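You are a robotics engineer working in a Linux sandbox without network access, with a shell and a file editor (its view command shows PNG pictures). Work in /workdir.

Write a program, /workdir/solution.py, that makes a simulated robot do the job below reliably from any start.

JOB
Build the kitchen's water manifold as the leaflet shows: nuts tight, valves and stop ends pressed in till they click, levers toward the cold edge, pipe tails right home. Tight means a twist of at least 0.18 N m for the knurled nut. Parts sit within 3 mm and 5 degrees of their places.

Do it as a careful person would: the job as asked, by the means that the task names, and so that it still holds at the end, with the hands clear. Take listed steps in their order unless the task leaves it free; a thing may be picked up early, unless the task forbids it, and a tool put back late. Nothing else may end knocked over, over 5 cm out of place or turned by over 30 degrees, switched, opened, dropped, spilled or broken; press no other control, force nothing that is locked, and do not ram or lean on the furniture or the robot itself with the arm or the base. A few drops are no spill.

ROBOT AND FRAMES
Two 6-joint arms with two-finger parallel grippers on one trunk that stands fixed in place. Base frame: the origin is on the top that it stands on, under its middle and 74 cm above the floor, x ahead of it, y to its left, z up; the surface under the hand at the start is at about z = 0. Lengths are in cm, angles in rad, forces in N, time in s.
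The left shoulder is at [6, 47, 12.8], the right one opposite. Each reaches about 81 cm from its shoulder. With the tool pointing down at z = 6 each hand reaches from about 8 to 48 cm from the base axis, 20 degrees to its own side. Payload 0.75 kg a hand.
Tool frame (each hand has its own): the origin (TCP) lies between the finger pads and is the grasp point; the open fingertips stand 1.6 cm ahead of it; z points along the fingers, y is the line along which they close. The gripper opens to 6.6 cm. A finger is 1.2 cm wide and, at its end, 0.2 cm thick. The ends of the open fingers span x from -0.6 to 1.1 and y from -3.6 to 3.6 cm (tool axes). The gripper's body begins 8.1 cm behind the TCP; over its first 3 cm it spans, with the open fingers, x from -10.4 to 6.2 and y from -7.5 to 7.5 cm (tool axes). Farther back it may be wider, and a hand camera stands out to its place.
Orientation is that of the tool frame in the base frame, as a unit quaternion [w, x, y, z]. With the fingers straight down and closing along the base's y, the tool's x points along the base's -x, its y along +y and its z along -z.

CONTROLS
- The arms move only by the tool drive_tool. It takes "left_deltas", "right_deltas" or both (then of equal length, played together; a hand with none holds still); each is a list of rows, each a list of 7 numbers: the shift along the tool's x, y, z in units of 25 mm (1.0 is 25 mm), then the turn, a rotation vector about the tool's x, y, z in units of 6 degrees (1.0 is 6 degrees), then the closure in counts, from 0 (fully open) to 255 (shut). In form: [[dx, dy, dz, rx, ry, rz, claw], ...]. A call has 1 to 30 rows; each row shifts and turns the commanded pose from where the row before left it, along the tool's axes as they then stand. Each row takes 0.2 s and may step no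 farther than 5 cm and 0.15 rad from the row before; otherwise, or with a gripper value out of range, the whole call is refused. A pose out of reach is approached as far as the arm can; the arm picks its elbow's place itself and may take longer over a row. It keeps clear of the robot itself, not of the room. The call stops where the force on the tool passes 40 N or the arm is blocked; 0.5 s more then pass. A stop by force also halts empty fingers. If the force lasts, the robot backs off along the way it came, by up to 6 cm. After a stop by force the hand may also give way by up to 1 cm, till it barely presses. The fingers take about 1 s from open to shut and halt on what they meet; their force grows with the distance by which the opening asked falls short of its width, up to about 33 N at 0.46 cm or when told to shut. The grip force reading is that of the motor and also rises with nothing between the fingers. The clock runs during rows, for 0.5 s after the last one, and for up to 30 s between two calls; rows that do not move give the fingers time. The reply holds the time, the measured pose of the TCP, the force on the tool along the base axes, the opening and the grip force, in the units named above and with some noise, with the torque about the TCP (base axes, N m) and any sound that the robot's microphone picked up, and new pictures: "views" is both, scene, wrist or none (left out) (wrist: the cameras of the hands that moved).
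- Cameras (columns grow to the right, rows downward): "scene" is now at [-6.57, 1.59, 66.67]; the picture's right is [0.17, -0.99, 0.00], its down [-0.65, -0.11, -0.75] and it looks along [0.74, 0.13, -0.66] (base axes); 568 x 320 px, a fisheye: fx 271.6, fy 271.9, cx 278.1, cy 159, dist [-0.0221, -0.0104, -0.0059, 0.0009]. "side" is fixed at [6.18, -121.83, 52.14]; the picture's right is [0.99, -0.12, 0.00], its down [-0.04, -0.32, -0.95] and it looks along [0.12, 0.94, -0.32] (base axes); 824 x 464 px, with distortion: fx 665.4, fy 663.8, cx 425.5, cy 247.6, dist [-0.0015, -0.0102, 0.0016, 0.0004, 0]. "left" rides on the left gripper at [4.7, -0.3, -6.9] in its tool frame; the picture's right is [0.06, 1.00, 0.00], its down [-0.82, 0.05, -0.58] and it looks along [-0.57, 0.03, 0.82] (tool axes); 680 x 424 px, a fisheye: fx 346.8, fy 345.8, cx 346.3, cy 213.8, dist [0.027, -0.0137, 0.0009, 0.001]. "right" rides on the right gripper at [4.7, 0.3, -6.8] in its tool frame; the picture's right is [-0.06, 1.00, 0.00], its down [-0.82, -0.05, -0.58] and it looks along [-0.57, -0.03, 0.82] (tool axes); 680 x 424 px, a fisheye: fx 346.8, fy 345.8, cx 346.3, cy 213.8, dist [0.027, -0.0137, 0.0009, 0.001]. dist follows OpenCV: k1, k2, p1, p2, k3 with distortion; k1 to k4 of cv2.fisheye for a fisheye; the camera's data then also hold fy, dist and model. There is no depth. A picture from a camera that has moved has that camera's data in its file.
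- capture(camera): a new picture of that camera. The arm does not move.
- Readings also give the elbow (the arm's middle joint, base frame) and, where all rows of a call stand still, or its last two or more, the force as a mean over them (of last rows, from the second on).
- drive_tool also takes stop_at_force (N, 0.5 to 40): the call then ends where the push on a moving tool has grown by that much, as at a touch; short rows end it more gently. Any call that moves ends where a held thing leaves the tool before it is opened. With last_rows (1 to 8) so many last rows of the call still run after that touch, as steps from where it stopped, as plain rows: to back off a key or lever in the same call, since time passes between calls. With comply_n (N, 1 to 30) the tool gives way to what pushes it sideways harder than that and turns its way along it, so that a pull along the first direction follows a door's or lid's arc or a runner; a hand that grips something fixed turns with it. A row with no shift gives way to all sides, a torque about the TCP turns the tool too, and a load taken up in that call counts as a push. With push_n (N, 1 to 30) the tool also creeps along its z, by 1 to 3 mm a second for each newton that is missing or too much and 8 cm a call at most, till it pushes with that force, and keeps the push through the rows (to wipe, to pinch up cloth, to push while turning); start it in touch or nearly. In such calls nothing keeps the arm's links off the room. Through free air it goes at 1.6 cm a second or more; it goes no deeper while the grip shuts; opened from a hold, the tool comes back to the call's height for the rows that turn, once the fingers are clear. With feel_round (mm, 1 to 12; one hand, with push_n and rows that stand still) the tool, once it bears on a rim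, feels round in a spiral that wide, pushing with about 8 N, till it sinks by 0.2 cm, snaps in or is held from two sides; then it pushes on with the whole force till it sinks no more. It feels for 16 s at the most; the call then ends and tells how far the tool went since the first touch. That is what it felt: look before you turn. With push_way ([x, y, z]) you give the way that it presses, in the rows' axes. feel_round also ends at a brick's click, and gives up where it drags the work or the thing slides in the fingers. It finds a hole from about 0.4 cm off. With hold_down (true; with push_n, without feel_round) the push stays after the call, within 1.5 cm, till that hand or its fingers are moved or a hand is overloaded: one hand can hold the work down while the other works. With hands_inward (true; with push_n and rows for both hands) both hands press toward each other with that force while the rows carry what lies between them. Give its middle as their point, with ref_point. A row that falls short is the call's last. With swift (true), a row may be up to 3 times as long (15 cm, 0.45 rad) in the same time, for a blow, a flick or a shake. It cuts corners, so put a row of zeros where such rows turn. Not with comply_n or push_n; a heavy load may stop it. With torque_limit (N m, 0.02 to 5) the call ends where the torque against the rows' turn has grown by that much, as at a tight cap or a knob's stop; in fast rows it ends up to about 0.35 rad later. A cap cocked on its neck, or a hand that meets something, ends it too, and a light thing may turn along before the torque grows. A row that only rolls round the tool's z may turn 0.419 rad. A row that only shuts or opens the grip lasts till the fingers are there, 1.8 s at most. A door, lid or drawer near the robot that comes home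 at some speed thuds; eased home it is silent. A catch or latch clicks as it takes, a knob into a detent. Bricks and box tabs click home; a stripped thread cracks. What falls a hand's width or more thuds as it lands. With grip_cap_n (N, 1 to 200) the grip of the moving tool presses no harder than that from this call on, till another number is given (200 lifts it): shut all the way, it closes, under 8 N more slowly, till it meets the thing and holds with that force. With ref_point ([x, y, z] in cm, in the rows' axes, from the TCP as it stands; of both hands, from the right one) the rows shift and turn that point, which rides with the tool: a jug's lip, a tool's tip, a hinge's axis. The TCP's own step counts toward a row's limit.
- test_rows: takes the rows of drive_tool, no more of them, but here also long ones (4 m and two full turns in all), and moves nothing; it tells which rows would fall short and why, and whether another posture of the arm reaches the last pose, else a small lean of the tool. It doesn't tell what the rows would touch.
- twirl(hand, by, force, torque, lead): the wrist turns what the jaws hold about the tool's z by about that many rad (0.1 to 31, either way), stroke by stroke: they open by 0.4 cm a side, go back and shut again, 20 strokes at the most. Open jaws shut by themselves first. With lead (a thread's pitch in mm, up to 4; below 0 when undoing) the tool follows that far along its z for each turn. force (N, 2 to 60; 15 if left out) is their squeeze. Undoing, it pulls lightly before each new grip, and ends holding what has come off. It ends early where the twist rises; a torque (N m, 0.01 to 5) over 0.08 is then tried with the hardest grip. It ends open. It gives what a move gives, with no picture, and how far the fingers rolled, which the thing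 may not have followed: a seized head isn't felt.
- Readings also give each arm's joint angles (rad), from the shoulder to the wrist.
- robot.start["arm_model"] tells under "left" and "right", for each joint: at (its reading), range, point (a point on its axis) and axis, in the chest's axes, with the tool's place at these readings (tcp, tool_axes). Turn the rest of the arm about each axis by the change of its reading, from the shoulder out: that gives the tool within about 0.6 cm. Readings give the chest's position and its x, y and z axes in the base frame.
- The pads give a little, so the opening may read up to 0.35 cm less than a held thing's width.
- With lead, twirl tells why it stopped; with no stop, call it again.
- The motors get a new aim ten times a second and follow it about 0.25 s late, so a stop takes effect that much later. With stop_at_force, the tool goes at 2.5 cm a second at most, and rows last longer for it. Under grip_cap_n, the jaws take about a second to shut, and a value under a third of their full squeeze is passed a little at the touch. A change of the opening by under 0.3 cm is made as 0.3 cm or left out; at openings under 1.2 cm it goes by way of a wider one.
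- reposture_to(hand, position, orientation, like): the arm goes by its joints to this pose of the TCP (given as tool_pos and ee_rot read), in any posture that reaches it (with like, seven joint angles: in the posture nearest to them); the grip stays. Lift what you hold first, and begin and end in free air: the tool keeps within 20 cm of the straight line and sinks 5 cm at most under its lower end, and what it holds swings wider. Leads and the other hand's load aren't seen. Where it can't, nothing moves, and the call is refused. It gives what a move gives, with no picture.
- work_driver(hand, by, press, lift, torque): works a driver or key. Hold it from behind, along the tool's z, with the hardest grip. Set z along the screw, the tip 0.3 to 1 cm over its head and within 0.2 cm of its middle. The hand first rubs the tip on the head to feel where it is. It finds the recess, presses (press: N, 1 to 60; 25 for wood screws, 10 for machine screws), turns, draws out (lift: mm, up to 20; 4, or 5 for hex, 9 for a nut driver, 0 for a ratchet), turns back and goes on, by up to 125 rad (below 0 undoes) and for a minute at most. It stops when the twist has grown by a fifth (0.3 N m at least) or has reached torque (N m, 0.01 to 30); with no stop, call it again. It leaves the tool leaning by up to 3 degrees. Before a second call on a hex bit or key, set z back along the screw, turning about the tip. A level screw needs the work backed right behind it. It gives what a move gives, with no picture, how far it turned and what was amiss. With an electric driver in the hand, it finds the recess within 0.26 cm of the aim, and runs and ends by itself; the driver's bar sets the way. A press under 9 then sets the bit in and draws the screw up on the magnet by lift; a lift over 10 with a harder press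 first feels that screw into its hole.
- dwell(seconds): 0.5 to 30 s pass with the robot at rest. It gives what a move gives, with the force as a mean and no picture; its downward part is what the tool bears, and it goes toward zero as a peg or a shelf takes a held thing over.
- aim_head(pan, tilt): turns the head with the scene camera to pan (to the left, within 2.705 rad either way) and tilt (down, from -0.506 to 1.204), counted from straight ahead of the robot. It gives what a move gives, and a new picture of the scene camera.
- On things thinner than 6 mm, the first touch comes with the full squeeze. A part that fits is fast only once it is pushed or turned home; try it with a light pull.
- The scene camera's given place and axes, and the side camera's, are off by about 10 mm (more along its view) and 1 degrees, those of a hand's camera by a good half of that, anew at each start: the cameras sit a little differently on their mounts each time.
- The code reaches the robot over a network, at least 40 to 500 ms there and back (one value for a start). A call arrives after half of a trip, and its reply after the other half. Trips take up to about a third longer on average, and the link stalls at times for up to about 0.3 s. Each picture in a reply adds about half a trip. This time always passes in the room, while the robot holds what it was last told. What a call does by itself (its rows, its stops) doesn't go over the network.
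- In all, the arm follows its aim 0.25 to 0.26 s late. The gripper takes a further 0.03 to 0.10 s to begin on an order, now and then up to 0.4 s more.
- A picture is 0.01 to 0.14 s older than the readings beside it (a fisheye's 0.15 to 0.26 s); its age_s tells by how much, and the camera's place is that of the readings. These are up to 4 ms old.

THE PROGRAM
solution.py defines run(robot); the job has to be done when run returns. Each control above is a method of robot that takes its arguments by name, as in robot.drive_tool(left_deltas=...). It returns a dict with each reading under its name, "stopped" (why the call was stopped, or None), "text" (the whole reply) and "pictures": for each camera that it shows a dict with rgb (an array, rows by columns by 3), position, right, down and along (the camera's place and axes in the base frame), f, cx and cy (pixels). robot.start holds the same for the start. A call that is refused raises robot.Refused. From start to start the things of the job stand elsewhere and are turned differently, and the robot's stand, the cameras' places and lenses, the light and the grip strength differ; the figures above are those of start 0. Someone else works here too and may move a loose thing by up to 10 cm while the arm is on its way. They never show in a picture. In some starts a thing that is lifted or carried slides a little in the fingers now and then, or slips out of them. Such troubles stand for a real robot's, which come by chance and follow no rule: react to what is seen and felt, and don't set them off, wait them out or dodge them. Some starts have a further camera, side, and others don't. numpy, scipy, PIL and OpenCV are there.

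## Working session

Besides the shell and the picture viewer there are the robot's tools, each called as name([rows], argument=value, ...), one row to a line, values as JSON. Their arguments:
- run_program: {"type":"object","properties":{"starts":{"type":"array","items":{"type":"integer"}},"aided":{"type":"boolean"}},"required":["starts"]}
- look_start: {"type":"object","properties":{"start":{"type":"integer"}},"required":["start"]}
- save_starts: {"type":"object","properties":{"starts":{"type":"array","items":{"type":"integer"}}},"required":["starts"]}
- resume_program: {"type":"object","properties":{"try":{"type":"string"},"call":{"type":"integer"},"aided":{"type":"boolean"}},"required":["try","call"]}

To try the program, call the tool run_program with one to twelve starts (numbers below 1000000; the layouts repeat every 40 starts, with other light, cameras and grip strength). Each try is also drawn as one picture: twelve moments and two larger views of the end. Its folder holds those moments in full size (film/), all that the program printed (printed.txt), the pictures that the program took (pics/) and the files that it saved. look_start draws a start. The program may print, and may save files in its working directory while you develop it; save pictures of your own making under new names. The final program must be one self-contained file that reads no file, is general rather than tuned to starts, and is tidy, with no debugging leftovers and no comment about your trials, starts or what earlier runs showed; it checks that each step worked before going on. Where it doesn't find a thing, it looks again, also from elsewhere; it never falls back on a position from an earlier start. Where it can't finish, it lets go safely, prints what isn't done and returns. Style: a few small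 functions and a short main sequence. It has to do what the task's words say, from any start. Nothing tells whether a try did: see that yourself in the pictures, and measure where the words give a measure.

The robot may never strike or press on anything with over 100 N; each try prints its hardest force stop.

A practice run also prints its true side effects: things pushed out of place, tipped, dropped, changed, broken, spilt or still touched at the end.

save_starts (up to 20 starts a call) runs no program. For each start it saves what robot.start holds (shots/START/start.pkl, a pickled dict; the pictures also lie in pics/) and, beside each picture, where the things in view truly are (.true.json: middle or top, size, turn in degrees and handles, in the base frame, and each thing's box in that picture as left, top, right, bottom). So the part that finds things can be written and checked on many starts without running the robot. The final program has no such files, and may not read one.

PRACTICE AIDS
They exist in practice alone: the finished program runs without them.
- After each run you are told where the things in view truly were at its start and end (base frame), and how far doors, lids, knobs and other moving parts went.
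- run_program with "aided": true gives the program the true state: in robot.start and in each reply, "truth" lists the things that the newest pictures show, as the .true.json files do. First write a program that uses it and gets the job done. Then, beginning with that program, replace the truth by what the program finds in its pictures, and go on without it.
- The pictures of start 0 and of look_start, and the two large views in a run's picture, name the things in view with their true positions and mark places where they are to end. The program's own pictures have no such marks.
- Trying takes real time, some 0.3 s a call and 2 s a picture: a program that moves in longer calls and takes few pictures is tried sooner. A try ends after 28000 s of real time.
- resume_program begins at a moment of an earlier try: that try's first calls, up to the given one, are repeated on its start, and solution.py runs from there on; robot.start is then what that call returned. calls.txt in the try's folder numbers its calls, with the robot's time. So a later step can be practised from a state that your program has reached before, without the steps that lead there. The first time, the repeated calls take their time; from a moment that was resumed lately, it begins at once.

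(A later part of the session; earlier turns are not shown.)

run_program(starts=[259,260,261,262,263,266,268,270,273,274,242,250])

```text
start 259: the program ran to its end; ended at 2074 s after 1033 calls; force stops 0; side effects: none; picture: runs/036_start259/film.png
truly, at the start (base frame, cm): manifold wall plate middle [29.1, 3.0, 2.7], turned -18.0 degrees; hot manifold middle [32.5, 35.1, 3.4], turned -90.0 degrees; cold manifold middle [24.7, 39.3, 3.3], turned 86.0 degrees; pipe tail middle [31.2, -32.3, 4.3], turned 177.0 degrees; pipe tail middle [30.9, -37.7, 4.3], turned 177.0 degrees; pipe tail middle [38.4, -16.4, 4.3], turned 177.0 degrees; pipe tail middle [38.1, -21.8, 4.3], turned 177.0 degrees; pipe tail middle [37.8, -27.2, 4.3], turned 177.0 degrees; pipe tail middle [37.5, -32.6, 4.3], turned 177.0 degrees; bridge clamp middle [39.4, 45.4, 1.1], turned -90.0 degrees; bridge clamp middle [42.0, 36.2, 1.5], turned -179.0 degrees; red stem valve middle [25.1, -15.7, 4.2], turned -93.0 degrees; red stem valve middle [24.8, -21.1, 4.2], turned -93.0 degrees; red stem valve middle [24.5, -26.5, 4.2], turned -93.0 degrees; stop end middle [24.8, -31.9, 2.7], turned 177.0 degrees; blue stem valve middle [17.5, -35.7, 1.1], turned 134.0 degrees
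truly, at the end (base frame, cm): manifold wall plate middle [29.0, 3.1, 2.7], turned -17.0 degrees; hot manifold middle [28.7, 7.3, 3.5], turned -17.0 degrees; cold manifold middle [26.3, -0.3, 3.6], turned -17.0 degrees; pipe tail middle [21.0, 1.3, 11.8], turned -140.0 degrees; pipe tail middle [25.6, -0.1, 11.8], turned -154.0 degrees; pipe tail middle [23.3, 8.8, 11.8], turned -148.0 degrees; pipe tail middle [27.9, 7.4, 11.8], turned -163.0 degrees; pipe tail middle [30.2, -1.5, 11.8], turned -136.0 degrees; pipe tail middle [32.5, 6.0, 11.8], turned -134.0 degrees; bridge clamp middle [39.4, -0.2, 3.8], turned 73.0 degrees; bridge clamp middle [18.8, 6.2, 3.8], turned 73.0 degrees; red stem valve middle [23.2, 8.4, 7.3], turned -18.0 degrees; red stem valve middle [32.4, 5.6, 7.3], turned -17.0 degrees; red stem valve middle [27.8, 7.0, 7.3], turned -18.0 degrees; stop end middle [34.8, -2.9, 5.8], turned 158.0 degrees; blue stem valve middle [20.9, 0.8, 7.3], turned -17.0 degrees
Trying again: the fingers missed the clamp
The manifold is built.
calls 1033 cpu 351

start 260: the program ran to its end; ended at 2054 s after 1036 calls; force stops 0; side effects: none; picture: runs/036_start260/film.png
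truly, at the start (base frame, cm): manifold wall plate middle [29.9, 2.2, 2.7], turned -11.0 degrees; hot manifold middle [32.5, 35.1, 3.4], turned -90.0 degrees; cold manifold middle [23.7, 41.9, 3.4], turned -107.0 degrees; pipe tail middle [31.5, -32.9, 4.3], turned 180.0 degrees; pipe tail middle [31.5, -38.3, 4.3], turned 180.0 degrees; pipe tail middle [37.9, -16.7, 4.3], turned 180.0 degrees; pipe tail middle [37.9, -22.1, 4.3], turned 180.0 degrees; pipe tail middle [37.9, -27.5, 4.3], turned 180.0 degrees; pipe tail middle [37.9, -32.9, 4.3], turned 180.0 degrees; bridge clamp middle [48.1, 46.7, 1.1], turned 164.0 degrees; bridge clamp middle [48.0, 38.3, 1.1], turned -24.0 degrees; red stem valve middle [24.5, -16.7, 4.2], turned -90.0 degrees; red stem valve middle [24.5, -22.1, 4.2], turned -90.0 degrees; red stem valve middle [24.5, -27.5, 4.2], turned -90.0 degrees; stop end middle [25.1, -32.9, 2.7], turned 180.0 degrees; blue stem valve middle [24.4, -45.0, 1.4], turned 60.0 degrees
truly, at the end (base frame, cm): manifold wall plate middle [29.9, 2.3, 2.7], turned -10.0 degrees; hot manifold middle [29.0, 6.4, 3.5], turned -10.0 degrees; cold manifold middle [27.6, -1.4, 3.5], turned -10.0 degrees; pipe tail middle [26.8, -1.3, 11.8], turned -132.0 degrees; pipe tail middle [22.1, -0.5, 11.8], turned -111.0 degrees; pipe tail middle [23.6, 7.4, 11.8], turned 14.0 degrees; pipe tail middle [28.2, 6.4, 11.8], turned -123.0 degrees; pipe tail middle [31.6, -2.2, 11.8], turned -140.0 degrees; pipe tail middle [32.9, 5.6, 11.8], turned -134.0 degrees; bridge clamp middle [19.2, 4.1, 3.8], turned 80.0 degrees; bridge clamp middle [40.6, 0.2, 3.8], turned -101.0 degrees; red stem valve middle [23.5, 6.9, 7.3], turned -10.0 degrees; red stem valve middle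 [32.9, 5.1, 7.3], turned -11.0 degrees; red stem valve middle [28.2, 6.0, 7.3], turned -10.0 degrees; stop end middle [36.3, -3.0, 5.8], turned 156.0 degrees; blue stem valve middle [22.0, -1.0, 7.3], turned -9.0 degrees
Trying again: the red valve has slid in the fingers
Trying again: the right arm does not reach its place
The manifold is built.
calls 1036 cpu 327

start 261: the program ran to its end; ended at 3676 s after 1556 calls; force stops 0; side effects: none; picture: runs/036_start261/film.png
truly, at the start (base frame, cm): manifold wall plate middle [30.3, 1.9, 2.7], turned 171.0 degrees; hot manifold middle [32.5, 35.1, 3.4], turned -90.0 degrees; cold manifold middle [23.1, 34.4, 3.4], turned -96.0 degrees; pipe tail middle [31.3, -32.8, 4.3], turned 180.0 degrees; pipe tail middle [31.3, -38.2, 4.3], turned 180.0 degrees; pipe tail middle [37.8, -16.6, 4.3], turned 180.0 degrees; pipe tail middle [37.7, -22.0, 4.3], turned 180.0 degrees; pipe tail middle [37.7, -27.4, 4.3], turned 180.0 degrees; pipe tail middle [37.7, -32.8, 4.3], turned 180.0 degrees; bridge clamp middle [40.6, 44.2, 1.5], turned 91.0 degrees; bridge clamp middle [48.4, 48.9, 0.7], turned 121.0 degrees; red stem valve middle [24.4, -16.6, 4.2], turned -90.0 degrees; red stem valve middle [24.4, -22.0, 4.2], turned -90.0 degrees; red stem valve middle [24.4, -27.4, 4.2], turned -90.0 degrees; stop end middle [24.9, -32.8, 2.7], turned 180.0 degrees; blue stem valve middle [28.4, -49.9, 1.1], turned -128.0 degrees
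truly, at the end (base frame, cm): manifold wall plate middle [20.3, 0.1, 2.7], turned 153.0 degrees; hot manifold middle [19.9, -4.1, 3.5], turned 153.0 degrees; cold manifold middle [23.5, 3.0, 3.5], turned 153.0 degrees; pipe tail middle [16.3, -2.3, 11.8], turned -135.0 degrees; pipe tail middle [24.2, 2.7, 11.8], turned 151.0 degrees; pipe tail middle [28.4, 0.4, 11.8], turned -151.0 degrees; pipe tail middle [19.9, 4.9, 11.8], turned 78.0 degrees; pipe tail middle [20.6, -4.4, 11.8], turned -147.0 degrees; pipe tail middle [24.9, -6.5, 11.8], turned -150.0 degrees; bridge clamp middle [10.7, 5.0, 3.8], turned 63.0 degrees; bridge clamp middle [29.9, -4.7, 3.8], turned -116.0 degrees; red stem valve middle [16.5, -1.8, 7.3], turned 153.0 degrees; red stem valve middle [20.8, -3.9, 7.3], turned 154.0 degrees; red stem valve middle [25.1, -6.1, 7.3], turned 153.0 degrees; stop end middle [15.6, 7.0, 5.8], turned -89.0 degrees; blue stem valve middle [28.7, 1.0, 7.3], turned 153.0 degrees
Trying again: the fingers are not on the nut
Trying again: the nut does not go in
Trying again: the nut does not go in
Trying again: the nut does not go in
Trying again: the nut slipped out of the fingers
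The manifold is built.
calls 1556 cpu 516

start 262: the program ran to its end; ended at 2275 s after 1116 calls; force stops 0; side effects: none; picture: runs/036_start262/film.png
truly, at the start (base frame, cm): manifold wall plate middle [28.6, 3.5, 2.7], turned 154.0 degrees; hot manifold middle [32.5, 35.1, 3.4], turned -90.0 degrees; cold manifold middle [24.6, 34.3, 3.4], turned 104.0 degrees; pipe tail middle [31.5, -32.9, 4.3], turned 180.0 degrees; pipe tail middle [31.5, -38.3, 4.3], turned 180.0 degrees; pipe tail middle [37.9, -16.7, 4.3], turned 180.0 degrees; pipe tail middle [37.9, -22.1, 4.3], turned 180.0 degrees; pipe tail middle [37.9, -27.5, 4.3], turned 180.0 degrees; pipe tail middle [37.9, -32.9, 4.3], turned 180.0 degrees; bridge clamp middle [39.5, 41.1, 1.5], turned -90.0 degrees; bridge clamp middle [44.9, 41.1, 1.5], turned -90.0 degrees; red stem valve middle [24.5, -16.7, 4.2], turned -90.0 degrees; red stem valve middle [24.5, -22.1, 4.2], turned -90.0 degrees; red stem valve middle [24.5, -27.5, 4.2], turned -90.0 degrees; stop end middle [25.1, -32.9, 2.7], turned 180.0 degrees; blue stem valve middle [27.7, -46.1, 1.1], turned -158.0 degrees
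truly, at the end (base frame, cm): manifold wall plate middle [28.5, 3.5, 2.7], turned 154.0 degrees; hot manifold middle [28.2, -0.8, 3.5], turned 154.0 degrees; cold manifold middle [31.7, 6.4, 3.6], turned 154.0 degrees; pipe tail middle [36.6, 3.8, 11.8], turned 117.0 degrees; pipe tail middle [24.5, 1.0, 11.8], turned -141.0 degrees; pipe tail middle [28.1, 8.2, 11.8], turned -168.0 degrees; pipe tail middle [33.2, -3.2, 11.8], turned -147.0 degrees; pipe tail middle [28.9, -1.1, 11.8], turned -147.0 degrees; pipe tail middle [32.3, 6.0, 11.8], turned 124.0 degrees; bridge clamp middle [38.2, -1.2, 3.8], turned 64.0 degrees; bridge clamp middle [18.8, 8.3, 3.8], turned -116.0 degrees; red stem valve middle [29.1, -0.6, 7.3], turned 154.0 degrees; red stem valve middle [24.8, 1.5, 7.3], turned 154.0 degrees; red stem valve middle [33.5, -2.7, 7.3], turned 154.0 degrees; stop end middle [20.3, 3.1, 5.8], turned -83.0 degrees; blue stem valve middle [32.6, 6.6, 7.3], turned 157.0 degrees
Trying again: the stop end has slid in the fingers
The manifold is built.
calls 1116 cpu 321

start 263: the program ran to its end; ended at 1923 s after 1015 calls; force stops 0; side effects: none; picture: runs/036_start263/film.png
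truly, at the start (base frame, cm): manifold wall plate middle [27.4, 6.6, 2.7], turned -92.0 degrees; hot manifold middle [27.4, 43.0, 3.4], turned -100.0 degrees; cold manifold middle [20.7, 40.1, 3.4], turned -90.0 degrees; pipe tail middle [26.5, -27.9, 4.3], turned 180.0 degrees; pipe tail middle [26.5, -33.3, 4.3], turned 180.0 degrees; pipe tail middle [32.9, -11.7, 4.3], turned 180.0 degrees; pipe tail middle [32.9, -17.1, 4.3], turned 180.0 degrees; pipe tail middle [32.9, -22.5, 4.3], turned 180.0 degrees; pipe tail middle [32.9, -27.9, 4.3], turned 180.0 degrees; bridge clamp middle [38.9, 54.9, 1.1], turned 7.0 degrees; bridge clamp middle [39.9, 46.1, 1.5], turned -90.0 degrees; red stem valve middle [19.5, -11.7, 4.2], turned -90.0 degrees; red stem valve middle [19.5, -17.1, 4.2], turned -90.0 degrees; red stem valve middle [19.5, -22.5, 4.2], turned -90.0 degrees; stop end middle [20.1, -27.9, 2.7], turned 180.0 degrees; blue stem valve middle [25.3, -38.4, 1.1], turned 49.0 degrees
truly, at the end (base frame, cm): manifold wall plate middle [27.4, 6.6, 2.7], turned -92.0 degrees; hot manifold middle [31.4, 8.1, 3.5], turned -92.0 degrees; cold manifold middle [23.4, 8.3, 3.6], turned -91.0 degrees; pipe tail middle [23.3, 4.3, 11.8], turned 6.0 degrees; pipe tail middle [23.4, 8.8, 11.8], turned 171.0 degrees; pipe tail middle [31.6, 13.7, 11.8], turned 171.0 degrees; pipe tail middle [31.4, 8.8, 11.8], turned 148.0 degrees; pipe tail middle [31.3, 4.1, 11.8], turned 53.0 degrees; pipe tail middle [23.5, 13.7, 11.8], turned 177.0 degrees; bridge clamp middle [27.0, -4.3, 3.8], turned -2.0 degrees; bridge clamp middle [27.7, 17.4, 3.8], turned -2.0 degrees; red stem valve middle [31.0, 13.7, 7.3], turned -94.0 degrees; red stem valve middle [30.9, 8.8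, 7.3], turned -90.0 degrees; red stem valve middle [30.8, 4.1, 7.3], turned -91.0 degrees; stop end middle [23.2, -0.6, 5.8], turned -153.0 degrees; blue stem valve middle [22.8, 4.3, 7.3], turned -93.0 degrees
The manifold is built.
calls 1015 cpu 325

start 266: the program ran to its end; ended at 2275 s after 1057 calls; force stops 0; side effects: none; picture: runs/036_start266/film.png
truly, at the start (base frame, cm): manifold wall plate middle [33.8, 2.9, 2.7], turned -83.0 degrees; hot manifold middle [31.3, 34.5, 3.4], turned 90.0 degrees; cold manifold middle [25.0, 35.6, 3.4], turned -88.0 degrees; pipe tail middle [31.5, -32.9, 4.3], turned 180.0 degrees; pipe tail middle [31.5, -38.3, 4.3], turned 180.0 degrees; pipe tail middle [37.9, -16.7, 4.3], turned 180.0 degrees; pipe tail middle [37.9, -22.1, 4.3], turned 180.0 degrees; pipe tail middle [37.9, -27.5, 4.3], turned 180.0 degrees; pipe tail middle [37.9, -32.9, 4.3], turned 180.0 degrees; bridge clamp middle [37.3, 27.4, 1.5], turned -94.0 degrees; bridge clamp middle [39.9, 44.1, 1.5], turned -95.0 degrees; red stem valve middle [24.5, -16.7, 4.2], turned -90.0 degrees; red stem valve middle [24.5, -22.1, 4.2], turned -90.0 degrees; red stem valve middle [24.5, -27.5, 4.2], turned -90.0 degrees; stop end middle [25.1, -32.9, 2.7], turned 180.0 degrees; blue stem valve middle [27.2, -48.2, 1.1], turned -85.0 degrees
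truly, at the end (base frame, cm): manifold wall plate middle [33.8, 2.9, 2.7], turned -83.0 degrees; hot manifold middle [37.6, 4.9, 3.5], turned -83.0 degrees; cold manifold middle [29.7, 4.1, 3.6], turned -83.0 degrees; pipe tail middle [37.5, 5.6, 11.8], turned 151.0 degrees; pipe tail middle [29.0, 9.3, 11.9], turned 120.0 degrees; pipe tail middle [29.6, 4.8, 11.8], turned -166.0 degrees; pipe tail middle [38.1, 0.9, 11.8], turned 6.0 degrees; pipe tail middle [30.1, 0.0, 11.8], turned 151.0 degrees; pipe tail middle [37.0, 10.2, 11.9], turned 176.0 degrees; bridge clamp middle [32.6, 13.6, 3.8], turned 6.0 degrees; bridge clamp middle [35.0, -7.8, 3.8], turned 7.0 degrees; red stem valve middle [37.0, 5.5, 7.3], turned -81.0 degrees; red stem valve middle [37.5, 0.8, 7.3], turned -84.0 degrees; red stem valve middle [36.4, 10.2, 7.4], turned -84.0 degrees; stop end middle [38.6, -3.9, 5.8], turned -144.0 degrees; blue stem valve middle [29.6, 0.0, 7.3], turned -85.0 degrees
Trying again: the red valve has slid in the fingers
The manifold is built.
calls 1057 cpu 329

start 268: the program ran to its end; ended at 2170 s after 1034 calls; force stops 0; side effects: none; picture: runs/036_start268/film.png
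truly, at the start (base frame, cm): manifold wall plate middle [31.5, 3.0, 2.7], turned -98.0 degrees; hot manifold middle [32.2, 34.3, 3.4], turned -90.0 degrees; cold manifold middle [25.4, 34.3, 3.4], turned -90.0 degrees; pipe tail middle [31.5, -32.9, 4.3], turned 180.0 degrees; pipe tail middle [31.5, -38.3, 4.3], turned 180.0 degrees; pipe tail middle [37.9, -16.7, 4.3], turned 180.0 degrees; pipe tail middle [37.9, -22.1, 4.3], turned 180.0 degrees; pipe tail middle [37.9, -27.5, 4.3], turned 180.0 degrees; pipe tail middle [37.9, -32.9, 4.3], turned 180.0 degrees; bridge clamp middle [38.9, 45.4, 1.1], turned 78.0 degrees; bridge clamp middle [45.9, 39.7, 1.5], turned 70.0 degrees; red stem valve middle [24.5, -16.7, 4.2], turned -90.0 degrees; red stem valve middle [24.5, -22.1, 4.2], turned -90.0 degrees; red stem valve middle [24.5, -27.5, 4.2], turned -90.0 degrees; stop end middle [25.1, -32.9, 2.7], turned 180.0 degrees; blue stem valve middle [19.7, -45.3, 1.1], turned -151.0 degrees
truly, at the end (base frame, cm): manifold wall plate middle [31.4, 3.0, 2.7], turned -98.0 degrees; hot manifold middle [35.6, 4.0, 3.5], turned -98.0 degrees; cold manifold middle [27.7, 5.1, 3.6], turned -98.0 degrees; pipe tail middle [27.8, 5.9, 11.8], turned 63.0 degrees; pipe tail middle [28.4, 10.5, 11.8], turned -39.0 degrees; pipe tail middle [27.0, 0.9, 11.8], turned -165.0 degrees; pipe tail middle [35.0, -0.1, 11.8], turned -150.0 degrees; pipe tail middle [36.3, 9.3, 11.8], turned 167.0 degrees; pipe tail middle [35.7, 4.7, 11.8], turned -146.0 degrees; bridge clamp middle [29.8, -7.8, 3.8], turned -8.0 degrees; bridge clamp middle [32.9, 13.6, 3.8], turned -9.0 degrees; red stem valve middle [35.1, 4.8, 7.3], turned -98.0 degrees; red stem valve middle [34.5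, 0.0, 7.3], turned -97.0 degrees; red stem valve middle [35.8, 9.5, 7.3], turned -98.0 degrees; stop end middle [26.4, -3.6, 5.8], turned -141.0 degrees; blue stem valve middle [26.5, 1.1, 7.3], turned -98.0 degrees
Trying again: the right arm does not reach its place
The manifold is built.
calls 1034 cpu 320

start 270: the program ran to its end; ended at 1943 s after 992 calls; force stops 0; side effects: none; picture: runs/036_start270/film.png
truly, at the start (base frame, cm): manifold wall plate middle [29.8, 0.0, 2.7], turned 1.0 degrees; hot manifold middle [30.7, 44.4, 3.2], turned -92.0 degrees; cold manifold middle [25.1, 34.4, 3.4], turned -92.0 degrees; pipe tail middle [31.5, -32.9, 4.3], turned 180.0 degrees; pipe tail middle [31.5, -38.3, 4.3], turned 180.0 degrees; pipe tail middle [37.9, -16.7, 4.3], turned 180.0 degrees; pipe tail middle [37.9, -22.1, 4.3], turned 180.0 degrees; pipe tail middle [37.9, -27.5, 4.3], turned 180.0 degrees; pipe tail middle [37.9, -32.9, 4.3], turned 180.0 degrees; bridge clamp middle [39.2, 39.8, 1.5], turned -92.0 degrees; bridge clamp middle [44.6, 39.6, 1.5], turned -92.0 degrees; red stem valve middle [24.5, -16.7, 4.2], turned -90.0 degrees; red stem valve middle [24.5, -22.1, 4.2], turned -90.0 degrees; red stem valve middle [24.5, -27.5, 4.2], turned -90.0 degrees; stop end middle [25.1, -32.9, 2.7], turned 180.0 degrees; blue stem valve middle [30.8, -45.6, 1.1], turned -5.0 degrees
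truly, at the end (base frame, cm): manifold wall plate middle [29.6, 0.2, 2.7], turned 2.0 degrees; hot manifold middle [27.9, 4.1, 3.5], turned 2.0 degrees; cold manifold middle [28.1, -3.9, 3.5], turned 2.0 degrees; pipe tail middle [32.1, -3.8, 11.8], turned -151.0 degrees; pipe tail middle [27.4, -3.9, 11.8], turned -146.0 degrees; pipe tail middle [32.0, 4.2, 11.8], turned -3.0 degrees; pipe tail middle [22.6, -4.0, 11.8], turned -126.0 degrees; pipe tail middle [22.4, 3.9, 11.8], turned -3.0 degrees; pipe tail middle [27.1, 4.1, 11.8], turned -134.0 degrees; bridge clamp middle [40.5, 0.4, 3.8], turned 92.0 degrees; bridge clamp middle [18.8, -0.1, 3.8], turned -88.0 degrees; red stem valve middle [32.0, 3.6, 7.3], turned 1.0 degrees; red stem valve middle [22.4, 3.4, 7.3], turned 1.0 degrees; red stem valve middle [27.2, 3.5, 7.3], turned 2.0 degrees; stop end middle [37.0, -3.6, 5.8], turned -178.0 degrees; blue stem valve middle [22.6, -4.6, 7.3], turned 2.0 degrees
The manifold is built.
calls 992 cpu 307

start 273: the program ran to its end; ended at 2256 s after 1164 calls; force stops 1, the hardest at 40 N; side effects: none; picture: runs/036_start273/film.png
truly, at the start (base frame, cm): manifold wall plate middle [26.3, 10.6, 2.7], turned -10.0 degrees; hot manifold middle [30.3, 46.5, 3.4], turned -88.0 degrees; cold manifold middle [22.8, 40.7, 3.4], turned -93.0 degrees; pipe tail middle [31.5, -27.9, 4.3], turned 180.0 degrees; pipe tail middle [31.5, -33.3, 4.3], turned 180.0 degrees; pipe tail middle [37.9, -11.7, 4.3], turned 180.0 degrees; pipe tail middle [37.9, -17.1, 4.3], turned 180.0 degrees; pipe tail middle [37.9, -22.5, 4.3], turned 180.0 degrees; pipe tail middle [37.9, -27.9, 4.3], turned 180.0 degrees; bridge clamp middle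 [37.6, 30.0, 1.1], turned -91.0 degrees; bridge clamp middle [43.7, 44.3, 1.5], turned 64.0 degrees; red stem valve middle [24.5, -11.7, 4.2], turned -90.0 degrees; red stem valve middle [24.5, -17.1, 4.2], turned -90.0 degrees; red stem valve middle [24.5, -22.5, 4.2], turned -90.0 degrees; stop end middle [25.1, -27.9, 2.7], turned 180.0 degrees; blue stem valve middle [28.2, -39.0, 1.1], turned 130.0 degrees
truly, at the end (base frame, cm): manifold wall plate middle [26.3, 10.6, 2.7], turned -10.0 degrees; hot manifold middle [25.4, 14.8, 3.6], turned -10.0 degrees; cold manifold middle [24.0, 6.9, 3.5], turned -10.0 degrees; pipe tail middle [19.9, 15.7, 11.8], turned -176.0 degrees; pipe tail middle [24.7, 14.9, 11.8], turned -178.0 degrees; pipe tail middle [29.3, 14.1, 11.8], turned 161.0 degrees; pipe tail middle [18.6, 7.8, 11.8], turned -146.0 degrees; pipe tail middle [28.0, 6.1, 11.8], turned 46.0 degrees; pipe tail middle [23.3, 7.0, 11.8], turned 60.0 degrees; bridge clamp middle [15.6, 12.5, 3.8], turned -100.0 degrees; bridge clamp middle [37.0, 8.7, 3.8], turned -100.0 degrees; red stem valve middle [29.3, 13.6, 7.3], turned -10.0 degrees; red stem valve middle [24.5, 14.4, 7.3], turned -13.0 degrees; red stem valve middle [19.8, 15.2, 7.3], turned -11.0 degrees; stop end middle [32.7, 5.3, 5.8], turned -86.0 degrees; blue stem valve middle [18.5, 7.3, 7.3], turned -10.0 degrees
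Trying again: the clamp has slid in the fingers
Trying again: the red valve is not home
The manifold is built.
calls 1164 cpu 373

start 274: the program ran to its end; ended at 1288 s after 599 calls; force stops 6, the hardest at 43 N; side effects: wm valve cold0 on the floor; picture: runs/036_start274/film.png
truly, at the start (base frame, cm): manifold wall plate middle [31.6, 1.0, 2.7], turned -9.0 degrees; hot manifold middle [32.5, 35.1, 3.4], turned -90.0 degrees; cold manifold middle [28.4, 39.6, 3.3], turned 90.0 degrees; pipe tail middle [31.5, -32.9, 4.3], turned 180.0 degrees; pipe tail middle [31.5, -38.3, 4.3], turned 180.0 degrees; pipe tail middle [37.9, -16.7, 4.3], turned 180.0 degrees; pipe tail middle [37.9, -22.1, 4.3], turned 180.0 degrees; pipe tail middle [37.9, -27.5, 4.3], turned 180.0 degrees; pipe tail middle [37.9, -32.9, 4.3], turned 180.0 degrees; bridge clamp middle [39.8, 49.5, 1.1], turned -55.0 degrees; bridge clamp middle [47.1, 37.4, 1.1], turned 147.0 degrees; red stem valve middle [24.5, -16.7, 4.2], turned -90.0 degrees; red stem valve middle [24.5, -22.1, 4.2], turned -90.0 degrees; red stem valve middle [24.5, -27.5, 4.2], turned -90.0 degrees; stop end middle [25.1, -32.9, 2.7], turned 180.0 degrees; blue stem valve middle [25.4, -49.0, 1.1], turned -28.0 degrees
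truly, at the end (base frame, cm): manifold wall plate middle [22.6, -24.2, 4.0], turned -69.0 degrees; hot manifold middle [25.7, -21.2, 4.7], turned -69.0 degrees; cold manifold middle [18.3, -24.1, 4.7], turned -69.0 degrees; pipe tail middle [35.3, -53.9, 4.3], turned -179.0 degrees; pipe tail middle [35.4, -59.3, 4.3], turned -179.0 degrees; pipe tail middle [41.6, -37.6, 4.3], turned 179.0 degrees; pipe tail middle [41.6, -43.0, 4.3], turned 179.0 degrees; pipe tail middle [41.7, -48.4, 4.3], turned 179.0 degrees; pipe tail middle [41.7, -53.8, 4.3], turned -168.0 degrees; bridge clamp middle [18.6, -14.1, 4.0], turned -159.0 degrees; bridge clamp middle [26.5, -34.1, 6.2], turned 16.0 degrees; red stem valve middle [28.3, -38.0, 4.2], turned -81.0 degrees; red stem valve middle [28.3, -43.3, 4.2], turned -88.0 degrees; red stem valve middle [28.4, -48.7, 4.2], turned -87.0 degrees; stop end middle [28.9, -54.0, 2.7], turned -159.0 degrees; blue stem valve middle [31.6, -110.0, -72.9], turned -21.0 degrees
Trying again: the cold manifold has slid in the fingers
Trying again: the left arm met something
Trying again: the right arm met something
Trying again: the right arm met something
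Trying again: the right arm met something
Trying again: the right arm met something
Trying again: the right arm met something
Trying again: the nut has slid in the fingers
Trying again: the nut slipped out of the fingers
Trying again: no nut is to be had
Not fitted: nut, red valve, red valve, red valve, blue valve, blue valve, blue valve, stop end, stop end, pipe, pipe, pipe, pipe, pipe, pipe
calls 599 cpu 348

start 242: the program ran to its end; ended at 2697 s after 1069 calls; force stops 0; side effects: none; picture: runs/036_start242/film.png
truly, at the start (base frame, cm): manifold wall plate middle [22.6, 9.5, 2.7], turned 175.0 degrees; hot manifold middle [27.5, 40.1, 3.4], turned -90.0 degrees; cold manifold middle [20.7, 40.1, 3.4], turned -90.0 degrees; pipe tail middle [26.5, -27.9, 4.3], turned 180.0 degrees; pipe tail middle [26.5, -33.3, 4.3], turned 180.0 degrees; pipe tail middle [32.9, -11.7, 4.3], turned 180.0 degrees; pipe tail middle [32.9, -17.1, 4.3], turned 180.0 degrees; pipe tail middle [32.9, -22.5, 4.3], turned 180.0 degrees; pipe tail middle [32.9, -27.9, 4.3], turned 180.0 degrees; bridge clamp middle [33.7, 30.3, 1.1], turned 74.0 degrees; bridge clamp middle [39.9, 46.1, 1.5], turned -90.0 degrees; red stem valve middle [16.9, -3.9, 1.1], turned -128.0 degrees; red stem valve middle [19.5, -17.1, 4.2], turned -90.0 degrees; red stem valve middle [19.5, -22.5, 4.2], turned -90.0 degrees; stop end middle [20.1, -27.9, 2.7], turned 180.0 degrees; blue stem valve middle [14.8, -34.1, 1.3], turned -26.0 degrees
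truly, at the end (base frame, cm): manifold wall plate middle [22.5, 9.7, 2.7], turned 175.0 degrees; hot manifold middle [23.7, 5.6, 3.5], turned 176.0 degrees; cold manifold middle [24.4, 13.6, 3.5], turned 175.0 degrees; pipe tail middle [26.5, -27.9, 4.3], turned 180.0 degrees; pipe tail middle [26.5, -33.3, 4.3], turned 180.0 degrees; pipe tail middle [32.9, -11.7, 4.3], turned 180.0 degrees; pipe tail middle [32.9, -17.1, 4.3], turned 180.0 degrees; pipe tail middle [32.9, -22.5, 4.3], turned 180.0 degrees; pipe tail middle [32.9, -27.9, 4.3], turned 180.0 degrees; bridge clamp middle [11.6, 10.7, 3.8], turned 86.0 degrees; bridge clamp middle [33.2, 8.9, 3.8], turned -94.0 degrees; red stem valve middle [19.7, 6.5, 7.3], turned 176.0 degrees; red stem valve middle [24.5, 6.1, 7.3], turned 176.0 degrees; red stem valve middle [29.3, 5.7, 7.3], turned 174.0 degrees; stop end middle [20.1, -27.9, 2.7], turned 180.0 degrees; blue stem valve middle [14.8, -34.1, 1.3], turned -26.0 degrees
Trying again: the blue valve is out of reach
Trying again: no blue valve is to be had
Trying again: no blue valve is to be had
Trying again: no blue valve is to be had
Trying again: no blue valve is to be had
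Trying again: no blue valve is to be had
Trying again: no blue valve is to be had
Trying again: no blue valve is to be had
Trying again: no blue valve is to be had
Not fitted: blue valve, stop end, stop end, pipe, pipe, pipe, pipe, pipe, pipe
calls 1069 cpu 495

start 250: the program ran to its end; ended at 2683 s after 1229 calls; force stops 0; side effects: none; picture: runs/036_start250/film.png
truly, at the start (base frame, cm): manifold wall plate middle [28.4, -1.7, 2.7], turned -96.0 degrees; hot manifold middle [33.3, 32.1, 3.4], turned -79.0 degrees; cold manifold middle [25.7, 30.1, 3.4], turned -90.0 degrees; pipe tail middle [31.3, -37.4, 4.3], turned 179.0 degrees; pipe tail middle [31.2, -42.8, 4.3], turned 179.0 degrees; pipe tail middle [37.9, -21.3, 4.3], turned 179.0 degrees; pipe tail middle [37.9, -26.7, 4.3], turned 179.0 degrees; pipe tail middle [37.8, -32.1, 4.3], turned 179.0 degrees; pipe tail middle [37.7, -37.5, 4.3], turned 179.0 degrees; bridge clamp middle [45.7, 45.1, 1.1], turned 8.0 degrees; bridge clamp middle [44.9, 36.1, 1.5], turned -90.0 degrees; red stem valve middle [24.6, -21.1, 4.2], turned -91.0 degrees; red stem valve middle [24.5, -26.5, 4.2], turned -91.0 degrees; red stem valve middle [24.4, -31.9, 4.2], turned -91.0 degrees; stop end middle [24.9, -37.3, 2.7], turned 179.0 degrees; blue stem valve middle [19.2, -45.9, 1.4], turned -161.0 degrees
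truly, at the end (base frame, cm): manifold wall plate middle [28.3, -1.6, 2.7], turned -95.0 degrees; hot manifold middle [32.4, -0.4, 3.5], turned -95.0 degrees; cold manifold middle [24.5, 0.3, 3.5], turned -95.0 degrees; pipe tail middle [32.1, -4.5, 11.8], turned -156.0 degrees; pipe tail middle [24.9, 5.7, 11.8], turned -112.0 degrees; pipe tail middle [24.1, -3.8, 11.8], turned -143.0 degrees; pipe tail middle [24.5, 1.0, 11.8], turned -146.0 degrees; pipe tail middle [32.5, 0.4, 11.8], turned 60.0 degrees; pipe tail middle [32.9, 5.2, 11.8], turned -160.0 degrees; bridge clamp middle [29.3, 9.2, 3.8], turned -6.0 degrees; bridge clamp middle [27.4, -12.4, 3.8], turned 175.0 degrees; red stem valve middle [31.6, -4.4, 7.3], turned -94.0 degrees; red stem valve middle [32.4, 5.2, 7.3], turned -95.0 degrees; red stem valve middle [32.0, 0.4, 7.3], turned -95.0 degrees; stop end middle [23.7, -8.5, 5.8], turned -139.0 degrees; blue stem valve middle [23.6, -3.7, 7.3], turned -95.0 degrees
Trying again: the clamp is not where it was
Trying again: the blue valve is not where it was
The manifold is built.
calls 1229 cpu 410
```

```bash
cd /workdir; grep -E "RESULT|MISHAP|^[0-9]+ plan|SURVEY|STOP" runs/036_start274/notes.txt | cut -c1-170 | head -50
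```

```text
66 SURVEY missing {}
66 plan cold manifold 9.73 left lean 24.0 [16.25 12.25  0.  ] False
79 MISHAP the cold manifold has slid in the fingers 
83 plan cold manifold 4.33 left lean 38.59 [ 16.25 -20.75   0.  ] False
107 plan cold manifold 0.03 right lean 0.0 [30.77 -3.04  1.4 ] False
140 RESULT cold manifold 0 -4.0 0.78 222 [ 0.32 -0.41 -0.02  0.16  0.03 -0.21]
140 plan hot manifold 0.05 left lean 0.14 [32.05  4.88  1.42] False
172 RESULT hot manifold 0 4.0 0.87 220 [-0.08 -0.24 -0.12  0.09 -0.01 -0.15]
172 plan clamp 0.99 left lean 16.23 [42.18 -0.92  3.03] False
202 RESULT clamp 10.8 0 0.92 60 [-0.03  0.24 -0.06 -0.07  0.01 -0.14]
202 plan clamp 0.13 left lean 0.41 [20.71  2.66  3.35] False
234 RESULT clamp -10.8 0 0.89 61 [ 0.02 -0.   -0.17  0.06 -0.01 -0.06]
234 plan nut 0.08 left lean 0.15 [20.76  2.75  4.67] False
319   STOP stopped in row 8 (left hand): the torque grew by the amount asked; the [20.81  2.8   6.95]
329   STOP stopped in row 2 (left hand): the torque grew by the amount asked; the [20.75  3.01  6.71]
350 RESULT nut -10.8 0 0.63 47 [ 0.22  0.17 -0.23 -0.02 -0.07  0.2 ]
350 plan nut 4.22 left lean 6.19 [42.15 -0.81  4.45] False
387   STOP stopped in row 11 (left hand): the torque grew by the amount asked; th [41.56 -0.76  6.32]
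421   STOP stopped (left hand): the force on the tool passed its limit at 40 N (t [41.62 -0.81  6.37]
421 MISHAP the left arm met something 
481 SURVEY missing {}
481 plan nut 12.58 right lean True True False
490   STOP stopped in row 6 (right hand): the force on the tool passed its limit  [41.36 -2.8   7.  ]
490 MISHAP the right arm met something 
495 plan nut 6.66 right lean 34.36 [ 16.25 -11.75   0.  ] False
497   STOP stopped in row 5 (right hand): the force on the tool passed its limit  [40.28 -4.72  7.2 ]
497 MISHAP the right arm met something 
502 plan nut 6.73 right lean 34.36 [ 19.25 -11.75   0.  ] False
506   STOP stopped in row 4 (right hand): the force on the tool passed its limit  [ 20.18 -12.46   5.05]
506 MISHAP the right arm met something 
513   STOP stopped in row 4 (right hand): the force on the tool passed its limit  [ 19.9  -14.08   7.07]
513 MISHAP the right arm met something 
518 plan nut 6.77 right lean 32.8 [ 34.25 -47.75   0.  ] False
520   STOP stopped in row 5 (right hand): the force on the tool passed its limit  [ 19.36 -15.8    8.37]
520 MISHAP the right arm met something 
525 plan nut 6.95 right lean 32.8 [ 16.25 -20.75   0.  ] False
527 MISHAP the nut has slid in the fingers 
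531 plan nut 11.0 right lean True True False
533   STOP stopped in row 13 (right hand): the held thing left the tool; the comm [ 26.27 -37.52  12.05]
533 MISHAP the nut slipped out of the fingers 
595 SURVEY missing {'blue valve': 1, 'nut': 1}
595 MISHAP no nut is to be had 
```

View /workdir/runs/036_start274/film.png

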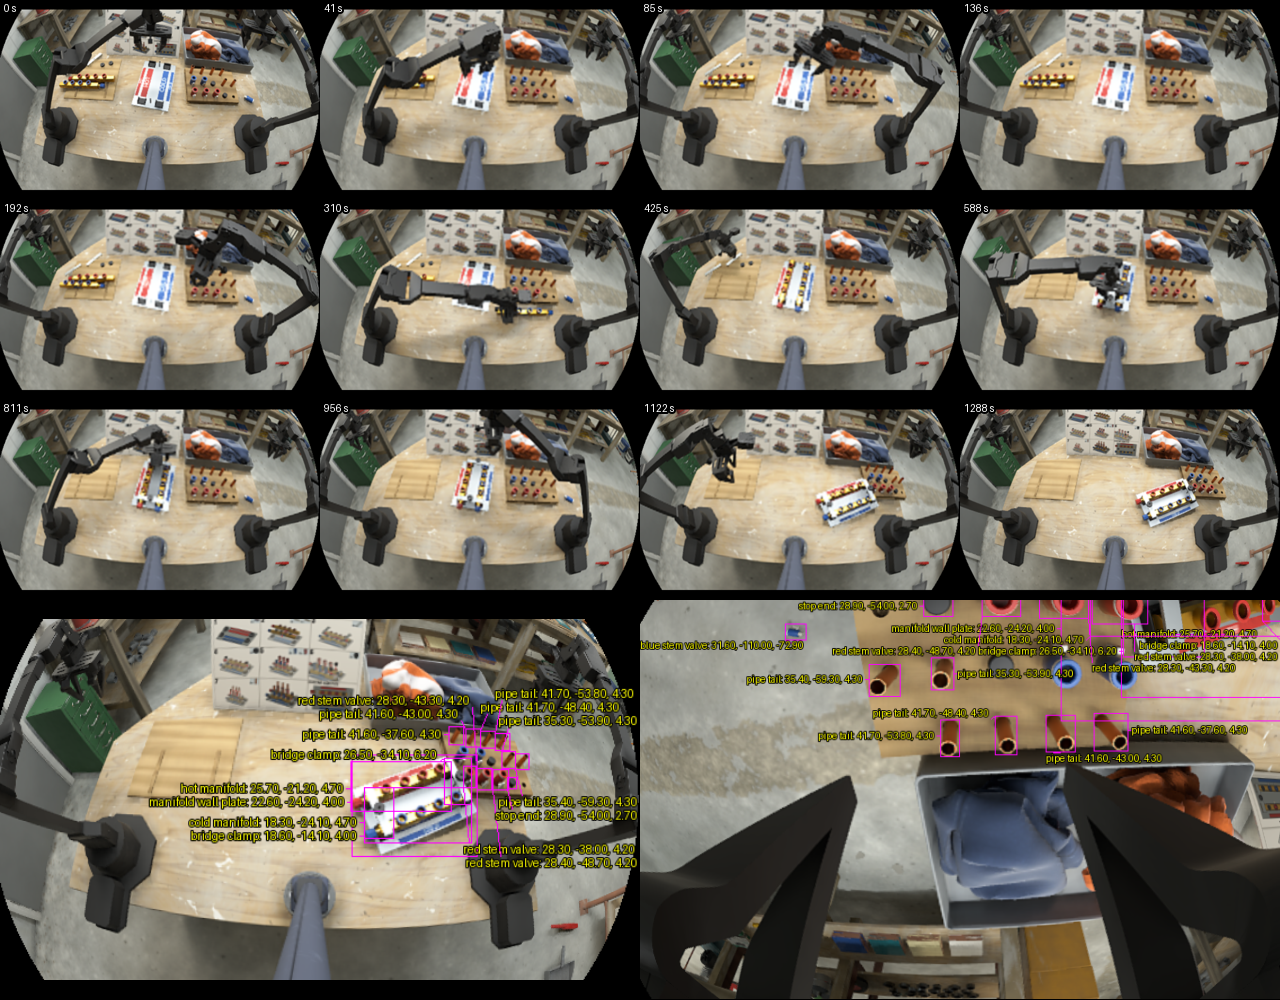

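```bash
cd /workdir; awk '$1>=350 && $1<=497' runs/036_start274/notes.txt | grep -vE "travel|cand (pipe|red|blue|stop|clamp)" | cut -c1-175 | head -90; cat dev/t48.py | head -20
```

```text
350   locate plate 0.7 690 [-0.46  0.19  0.09  0.   -0.02 -0.01] [ 0.   -0.02]
350 RESULT nut -10.8 0 0.63 47 [ 0.22  0.17 -0.23 -0.02 -0.07  0.2 ]
350 checkpoint 5 t=741 cpu=122
350 plan nut 4.22 left lean 6.19 [42.15 -0.81  4.45] False
353   spot nut 0.85 50 [-0.27  0.07  4.27 -0.03  0.    0.02]
355   settle [-0.1   0.13 -0.06] [ 0.08 -0.08 -0.1   0.03 -0.34 -0.07] [0. 0. 0. 0. 0. 0.]
358   settle [ 0.02 -0.1   0.02] [-0.09  0.09 -0.1   0.03  0.29 -0.07] [ 0.05 -0.08 -0.06  0.02 -0.2  -0.04]
360   gripped 2.41 [ 0.03 -0.14 -0.38 -0.   -0.05 -0.02] [ 0.27 -0.07 -0.27  0.01 -0.17 -0.  ] [ 1.  -2.9 10.8]
364   held 0.49 68 [-0.06 -0.55  0.02 -0.12 -0.1  -0.08]
364   locate plate 0.74 592 [-0.71  0.02  0.06 -0.06 -0.03  0.11] [-0.06 -0.03]
366   held 0.55 69 [ 0.02 -0.54  0.09 -0.   -0.01  0.01]
366   locate plate 0.75 491 [-0.61  0.31  0.08 -0.01  0.06  0.22] [-0.01  0.06]
367   settle [-0.22  0.02 -0.2 ] [-0.24  0.3  -0.81  0.23  0.31 -0.11] [0. 0. 0. 0. 0. 0.]
370   settle [-0.16 -0.07 -0.21] [-0.12 -0.45  0.39  0.12 -0.26 -0.11] [ 0.    0.3  -0.49  0.14  0.19 -0.07]
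373   settle [-0.02  0.01  0.18] [ 0.05 -0.1   0.51 -0.17 -0.49  0.12] [-0.07 -0.15 -0.25  0.21  0.03 -0.14]
374   lower 0.0 [ 0.16 -0.15 -0.02 -0.15  0.05  1.48] [ 15.9 -20.2   1.2] 
375   lower 0.0 [ 0.16 -0.15  0.05 -0.1   0.03  1.1 ] [ 13.9 -19.8   2.2] 
376   lower 0.0 [ 0.22  0.32  0.04 -0.23  0.07  1.13] [ 13.  -17.6   2.2] 
377   lower 0.0 [ 0.12  0.2   0.02 -0.15  0.02  0.73] [ 15.5 -18.    1.5] 
378   lower 0.0 [ 0.22  0.32  0.05 -0.08  0.    0.43] [ 12.7 -16.4   1.6] 
379   lower 0.0 [ 0.29  0.67  0.12 -0.05 -0.03  0.29] [ 10.2 -14.4   7.7] 
380   lower 0.0 [ 0.52  0.7   0.13 -0.06 -0.02  0.29] [ 0.7 -0.7  1.7] 
381   lower 0.0 [ 0.64  0.71  0.06 -0.08 -0.02  0.18] [ 7.1 -8.7  7.4] 
382   lower 0.0 [ 0.64  0.71  0.06 -0.08 -0.02  0.18] [-5.1  6.6  3.7] 
383   lower 0.0 [ 0.62  0.82  0.06 -0.07 -0.01  0.18] [-13.2  17.2   1.6] 
384   lower 8.0 [ 0.74  0.84  0.06 -0.08 -0.    0.17] [-0.7  0.4 11.5] 
387   STOP stopped in row 11 (left hand): the torque grew by the amount asked; th [41.56 -0.76  6.32]
390   pull 0.0 [ 16.2 -22.7  -5. ]
391   pull 0.0 [ 15.9 -17.8  -7.4]
394   flank [-0.45 -0.73 -0.55]
395   settle [-0.46 -0.59 -0.57] [-0.52 -0.43 -0.4  -0.43  1.08  0.07] [0. 0. 0. 0. 0. 0.]
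398   settle [-0.55 -0.18 -0.63] [-0.41 -0.32 -0.57 -0.43  0.1  -0.5 ] [-0.31 -0.43  0.   -0.26  0.    0.04]
401   settle [-0.5  -0.15 -0.63] [-0.29 -0.2  -0.8  -0.43  0.28 -0.1 ] [-0.56 -0.75 -0.34 -0.52  0.06 -0.26]
404   settle [-0.4  -0.09 -0.65] [-0.24 -0.6  -0.06 -0.43 -0.24 -0.04] [-0.73 -0.95 -0.83 -0.78  0.23 -0.32]
408   flank [-0.22 -0.05 -0.63]
409   settle [-0.25 -0.05 -0.32] [-0.12 -0.78  1.03 -0.32 -1.1  -0.04] [0. 0. 0. 0. 0. 0.]
412   settle [-0.22 -0.05 -0.62] [-0.24 -0.6  -0.   -0.03 -0.01 -0.1 ] [-0.07 -0.78  0.   -0.19 -0.66 -0.03]
415   settle [-0.22 -0.05 -0.6 ] [-0.12 -0.32 -0.46 -0.32  0.39  0.07] [-0.21 -1.38 -0.   -0.21 -0.67 -0.08]
418   settle [-0.22 -0.05 -0.61] [-0.12 -0.49 -0.17 -0.2   0.1  -0.04] [-0.29 -1.69 -0.28 -0.4  -0.43 -0.04]
421   STOP stopped (left hand): the force on the tool passed its limit at 40 N (t [41.62 -0.81  6.37]
421 MISHAP the left arm met something 
421 checkpoint 5 t=833 cpu=127
481    cand nut 1.0 82 [42.15 -0.05  5.82] [0.02 0.02 1.  ] [ 0.15  0.99 -0.03]
481    cand nut 1.0 82 [42.14 -0.05  5.83] [0.02 0.02 1.  ] [ 0.08  1.   -0.02]
481    cand nut 0.99 83 [42.15 -0.04  5.82] [0.02 0.02 1.  ] [ 0.28  0.96 -0.02]
481 SURVEY missing {}
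481 checkpoint 5 t=973 cpu=181
481 plan nut 12.58 right lean True True False
484   spot nut 0.87 49 [ 0.27 -0.06  0.01 -0.03  0.18  0.05]
486   settle [-0.06 -0.09 -0.07] [ 0.03  0.04 -0.23 -0.14 -0.18  0.29] [0. 0. 0. 0. 0. 0.]
488   gripped 2.39 [-0.24  0.02 -0.16  0.    0.17  0.08] [-0.04 -0.11 -0.23  0.04 -0.01  0.11] [ 2.7 -0.4  8.7]
490   STOP stopped in row 6 (right hand): the force on the tool passed its limit  [41.36 -2.8   7.  ]
490 MISHAP the right arm met something 
490 checkpoint 5 t=1019 cpu=182
495 plan nut 6.66 right lean 34.36 [ 16.25 -11.75   0.  ] False
497   STOP stopped in row 5 (right hand): the force on the tool passed its limit  [40.28 -4.72  7.2 ]
497 MISHAP the right arm met something 
497 checkpoint 5 t=1028 cpu=184
from lib import *
# t48.py RUN side a b : corrected pose relative to first, per call
run,side=sys.argv[1:3]; log=pickle.load(open(f'/workdir/runs/{run}/log.pkl','rb')); cal=pickle.load(open(f'/workdir/runs/{run}/cal.pkl','rb'))
a=Arm(Fake(log[0][2]),side); a.offsets,a.mount=cal[side]
for c in range(int(sys.argv[3]),int(sys.argv[4])+1):
    n,kw,r=log[c]; a.take(r); rows=kw.get(side+'_deltas')
    print(c,n[:3],len(rows) if rows else '-',a.pose[:3,3],'ax',a.pose[:2,2]/DEG,'q',(a.joints/DEG).round(1),'F',a.force.round(0),'%.2f'%a.twist,a.opening,(r['stopped'] or '')[:18])
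```

```bash
cd /workdir; grep -E "RESULT|MISHAP|^[0-9]+ plan|SURVEY|STOP" runs/036_start261/notes.txt | cut -c1-150 | sed -n 10,40p; grep -n "not on the nut" runs/036_start261/notes.txt; cat dev/t60.py | head -30
```

```text
206 plan nut 2.7 left lean 4.25 [41.26 -0.18  4.54] False
279   STOP stopped in row 9 (left hand): the torque grew by the amount asked; the [40.87  0.34  6.57]
281 MISHAP the fingers are not on the nut 
338 SURVEY missing {}
338 plan nut 3.48 left lean 4.34 [41.17 -0.18  4.36] False
473 MISHAP the nut does not go in 
477 plan nut 3.08 left lean 4.0 [41.45  0.94  4.48] False
571 MISHAP the nut does not go in 
575 plan nut 3.24 left lean 5.88 [41.4   0.95  4.46] False
672 MISHAP the nut does not go in 
736 SURVEY missing {}
736 plan nut 9.44 left lean 34.38 [19.25 -8.75  0.  ] False
745   STOP stopped in row 27 (left hand): the held thing left the tool; the comma [19.52 -7.95 11.75]
745 MISHAP the nut slipped out of the fingers 
806 SURVEY missing {}
806 plan nut 1.12 right lean 0.21 [30.24 -5.02  4.45] False
869   STOP stopped in row 13 (right hand): the torque grew by the amount asked; t [30.22 -5.08  6.73]
877   STOP stopped in row 2 (right hand): the torque grew by the amount asked; th [30.3  -5.08  6.8 ]
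898 RESULT nut -10.8 0 0.71 50 [ 0.1  -0.28 -0.08 -0.11  0.01  0.15]
898 plan nut 0.11 left lean 0.19 [10.97  4.78  4.51] False
1000   STOP stopped in row 3 (left hand): the torque grew by the amount asked; the [11.04  5.16  6.64]
1017 RESULT nut 10.8 0 0.62 47 [-0.14 -0.1  -0.01  0.08  0.09  0.38]
1017 plan blue valve 0.11 right lean 0.26 [20.41  4.59  4.2 ] False
1050 RESULT blue valve 2.4 -4.0 0.79 99 [-0.15 -0.03  2.12  0.07  0.01  0.29]
1055 RESULT blue valve 2.4 -4.0 0.79 134 [-0.87  0.56  1.72  0.02 -0.12  0.28]
1055 plan blue valve 0.14 right lean 0.62 [24.56  2.45  4.1 ] False
1097 RESULT blue valve -2.4 -4.0 0.74 105 [-0.   -0.04  1.18  0.06 -0.01  0.14]
1102 RESULT blue valve -2.4 -4.0 0.82 137 [-0.84  0.1   0.99  0.04 -0.13  0.23]
1102 plan blue valve 2.91 right lean 42.62 [32.  0. 22.] True
1130 plan blue valve 0.23 left lean 8.25 [28.8   0.19  4.09] False
1153 RESULT blue valve -7.2 -4.0 0.8 87 [-0.63 -0.41  1.68  0.06  0.01  0.54]
224:281 MISHAP the fingers are not on the nut 
from plan40 import *
# reach of the studs per layout
for s in range(40):
    B=world(s); out=[]
    for seat in [x for x in SEATS if x.name=='nut']:
        o=[]
        for a in B.arms:
            P=B.seat_pose(seat)@hand_pose((0,0,NUT_POST+1.5),heading(B.seat_pose(seat)[:3,3]-a.shoulder))
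            o.append('%3.0f'%(a.joints_for(P)[2]/DEG))
        out.append('/'.join(o))
    if min(max(map(int,x.split('/'))) for x in out)<60 or min(int(x.split('/')[0]) for x in out)<55: print(s,out)
```

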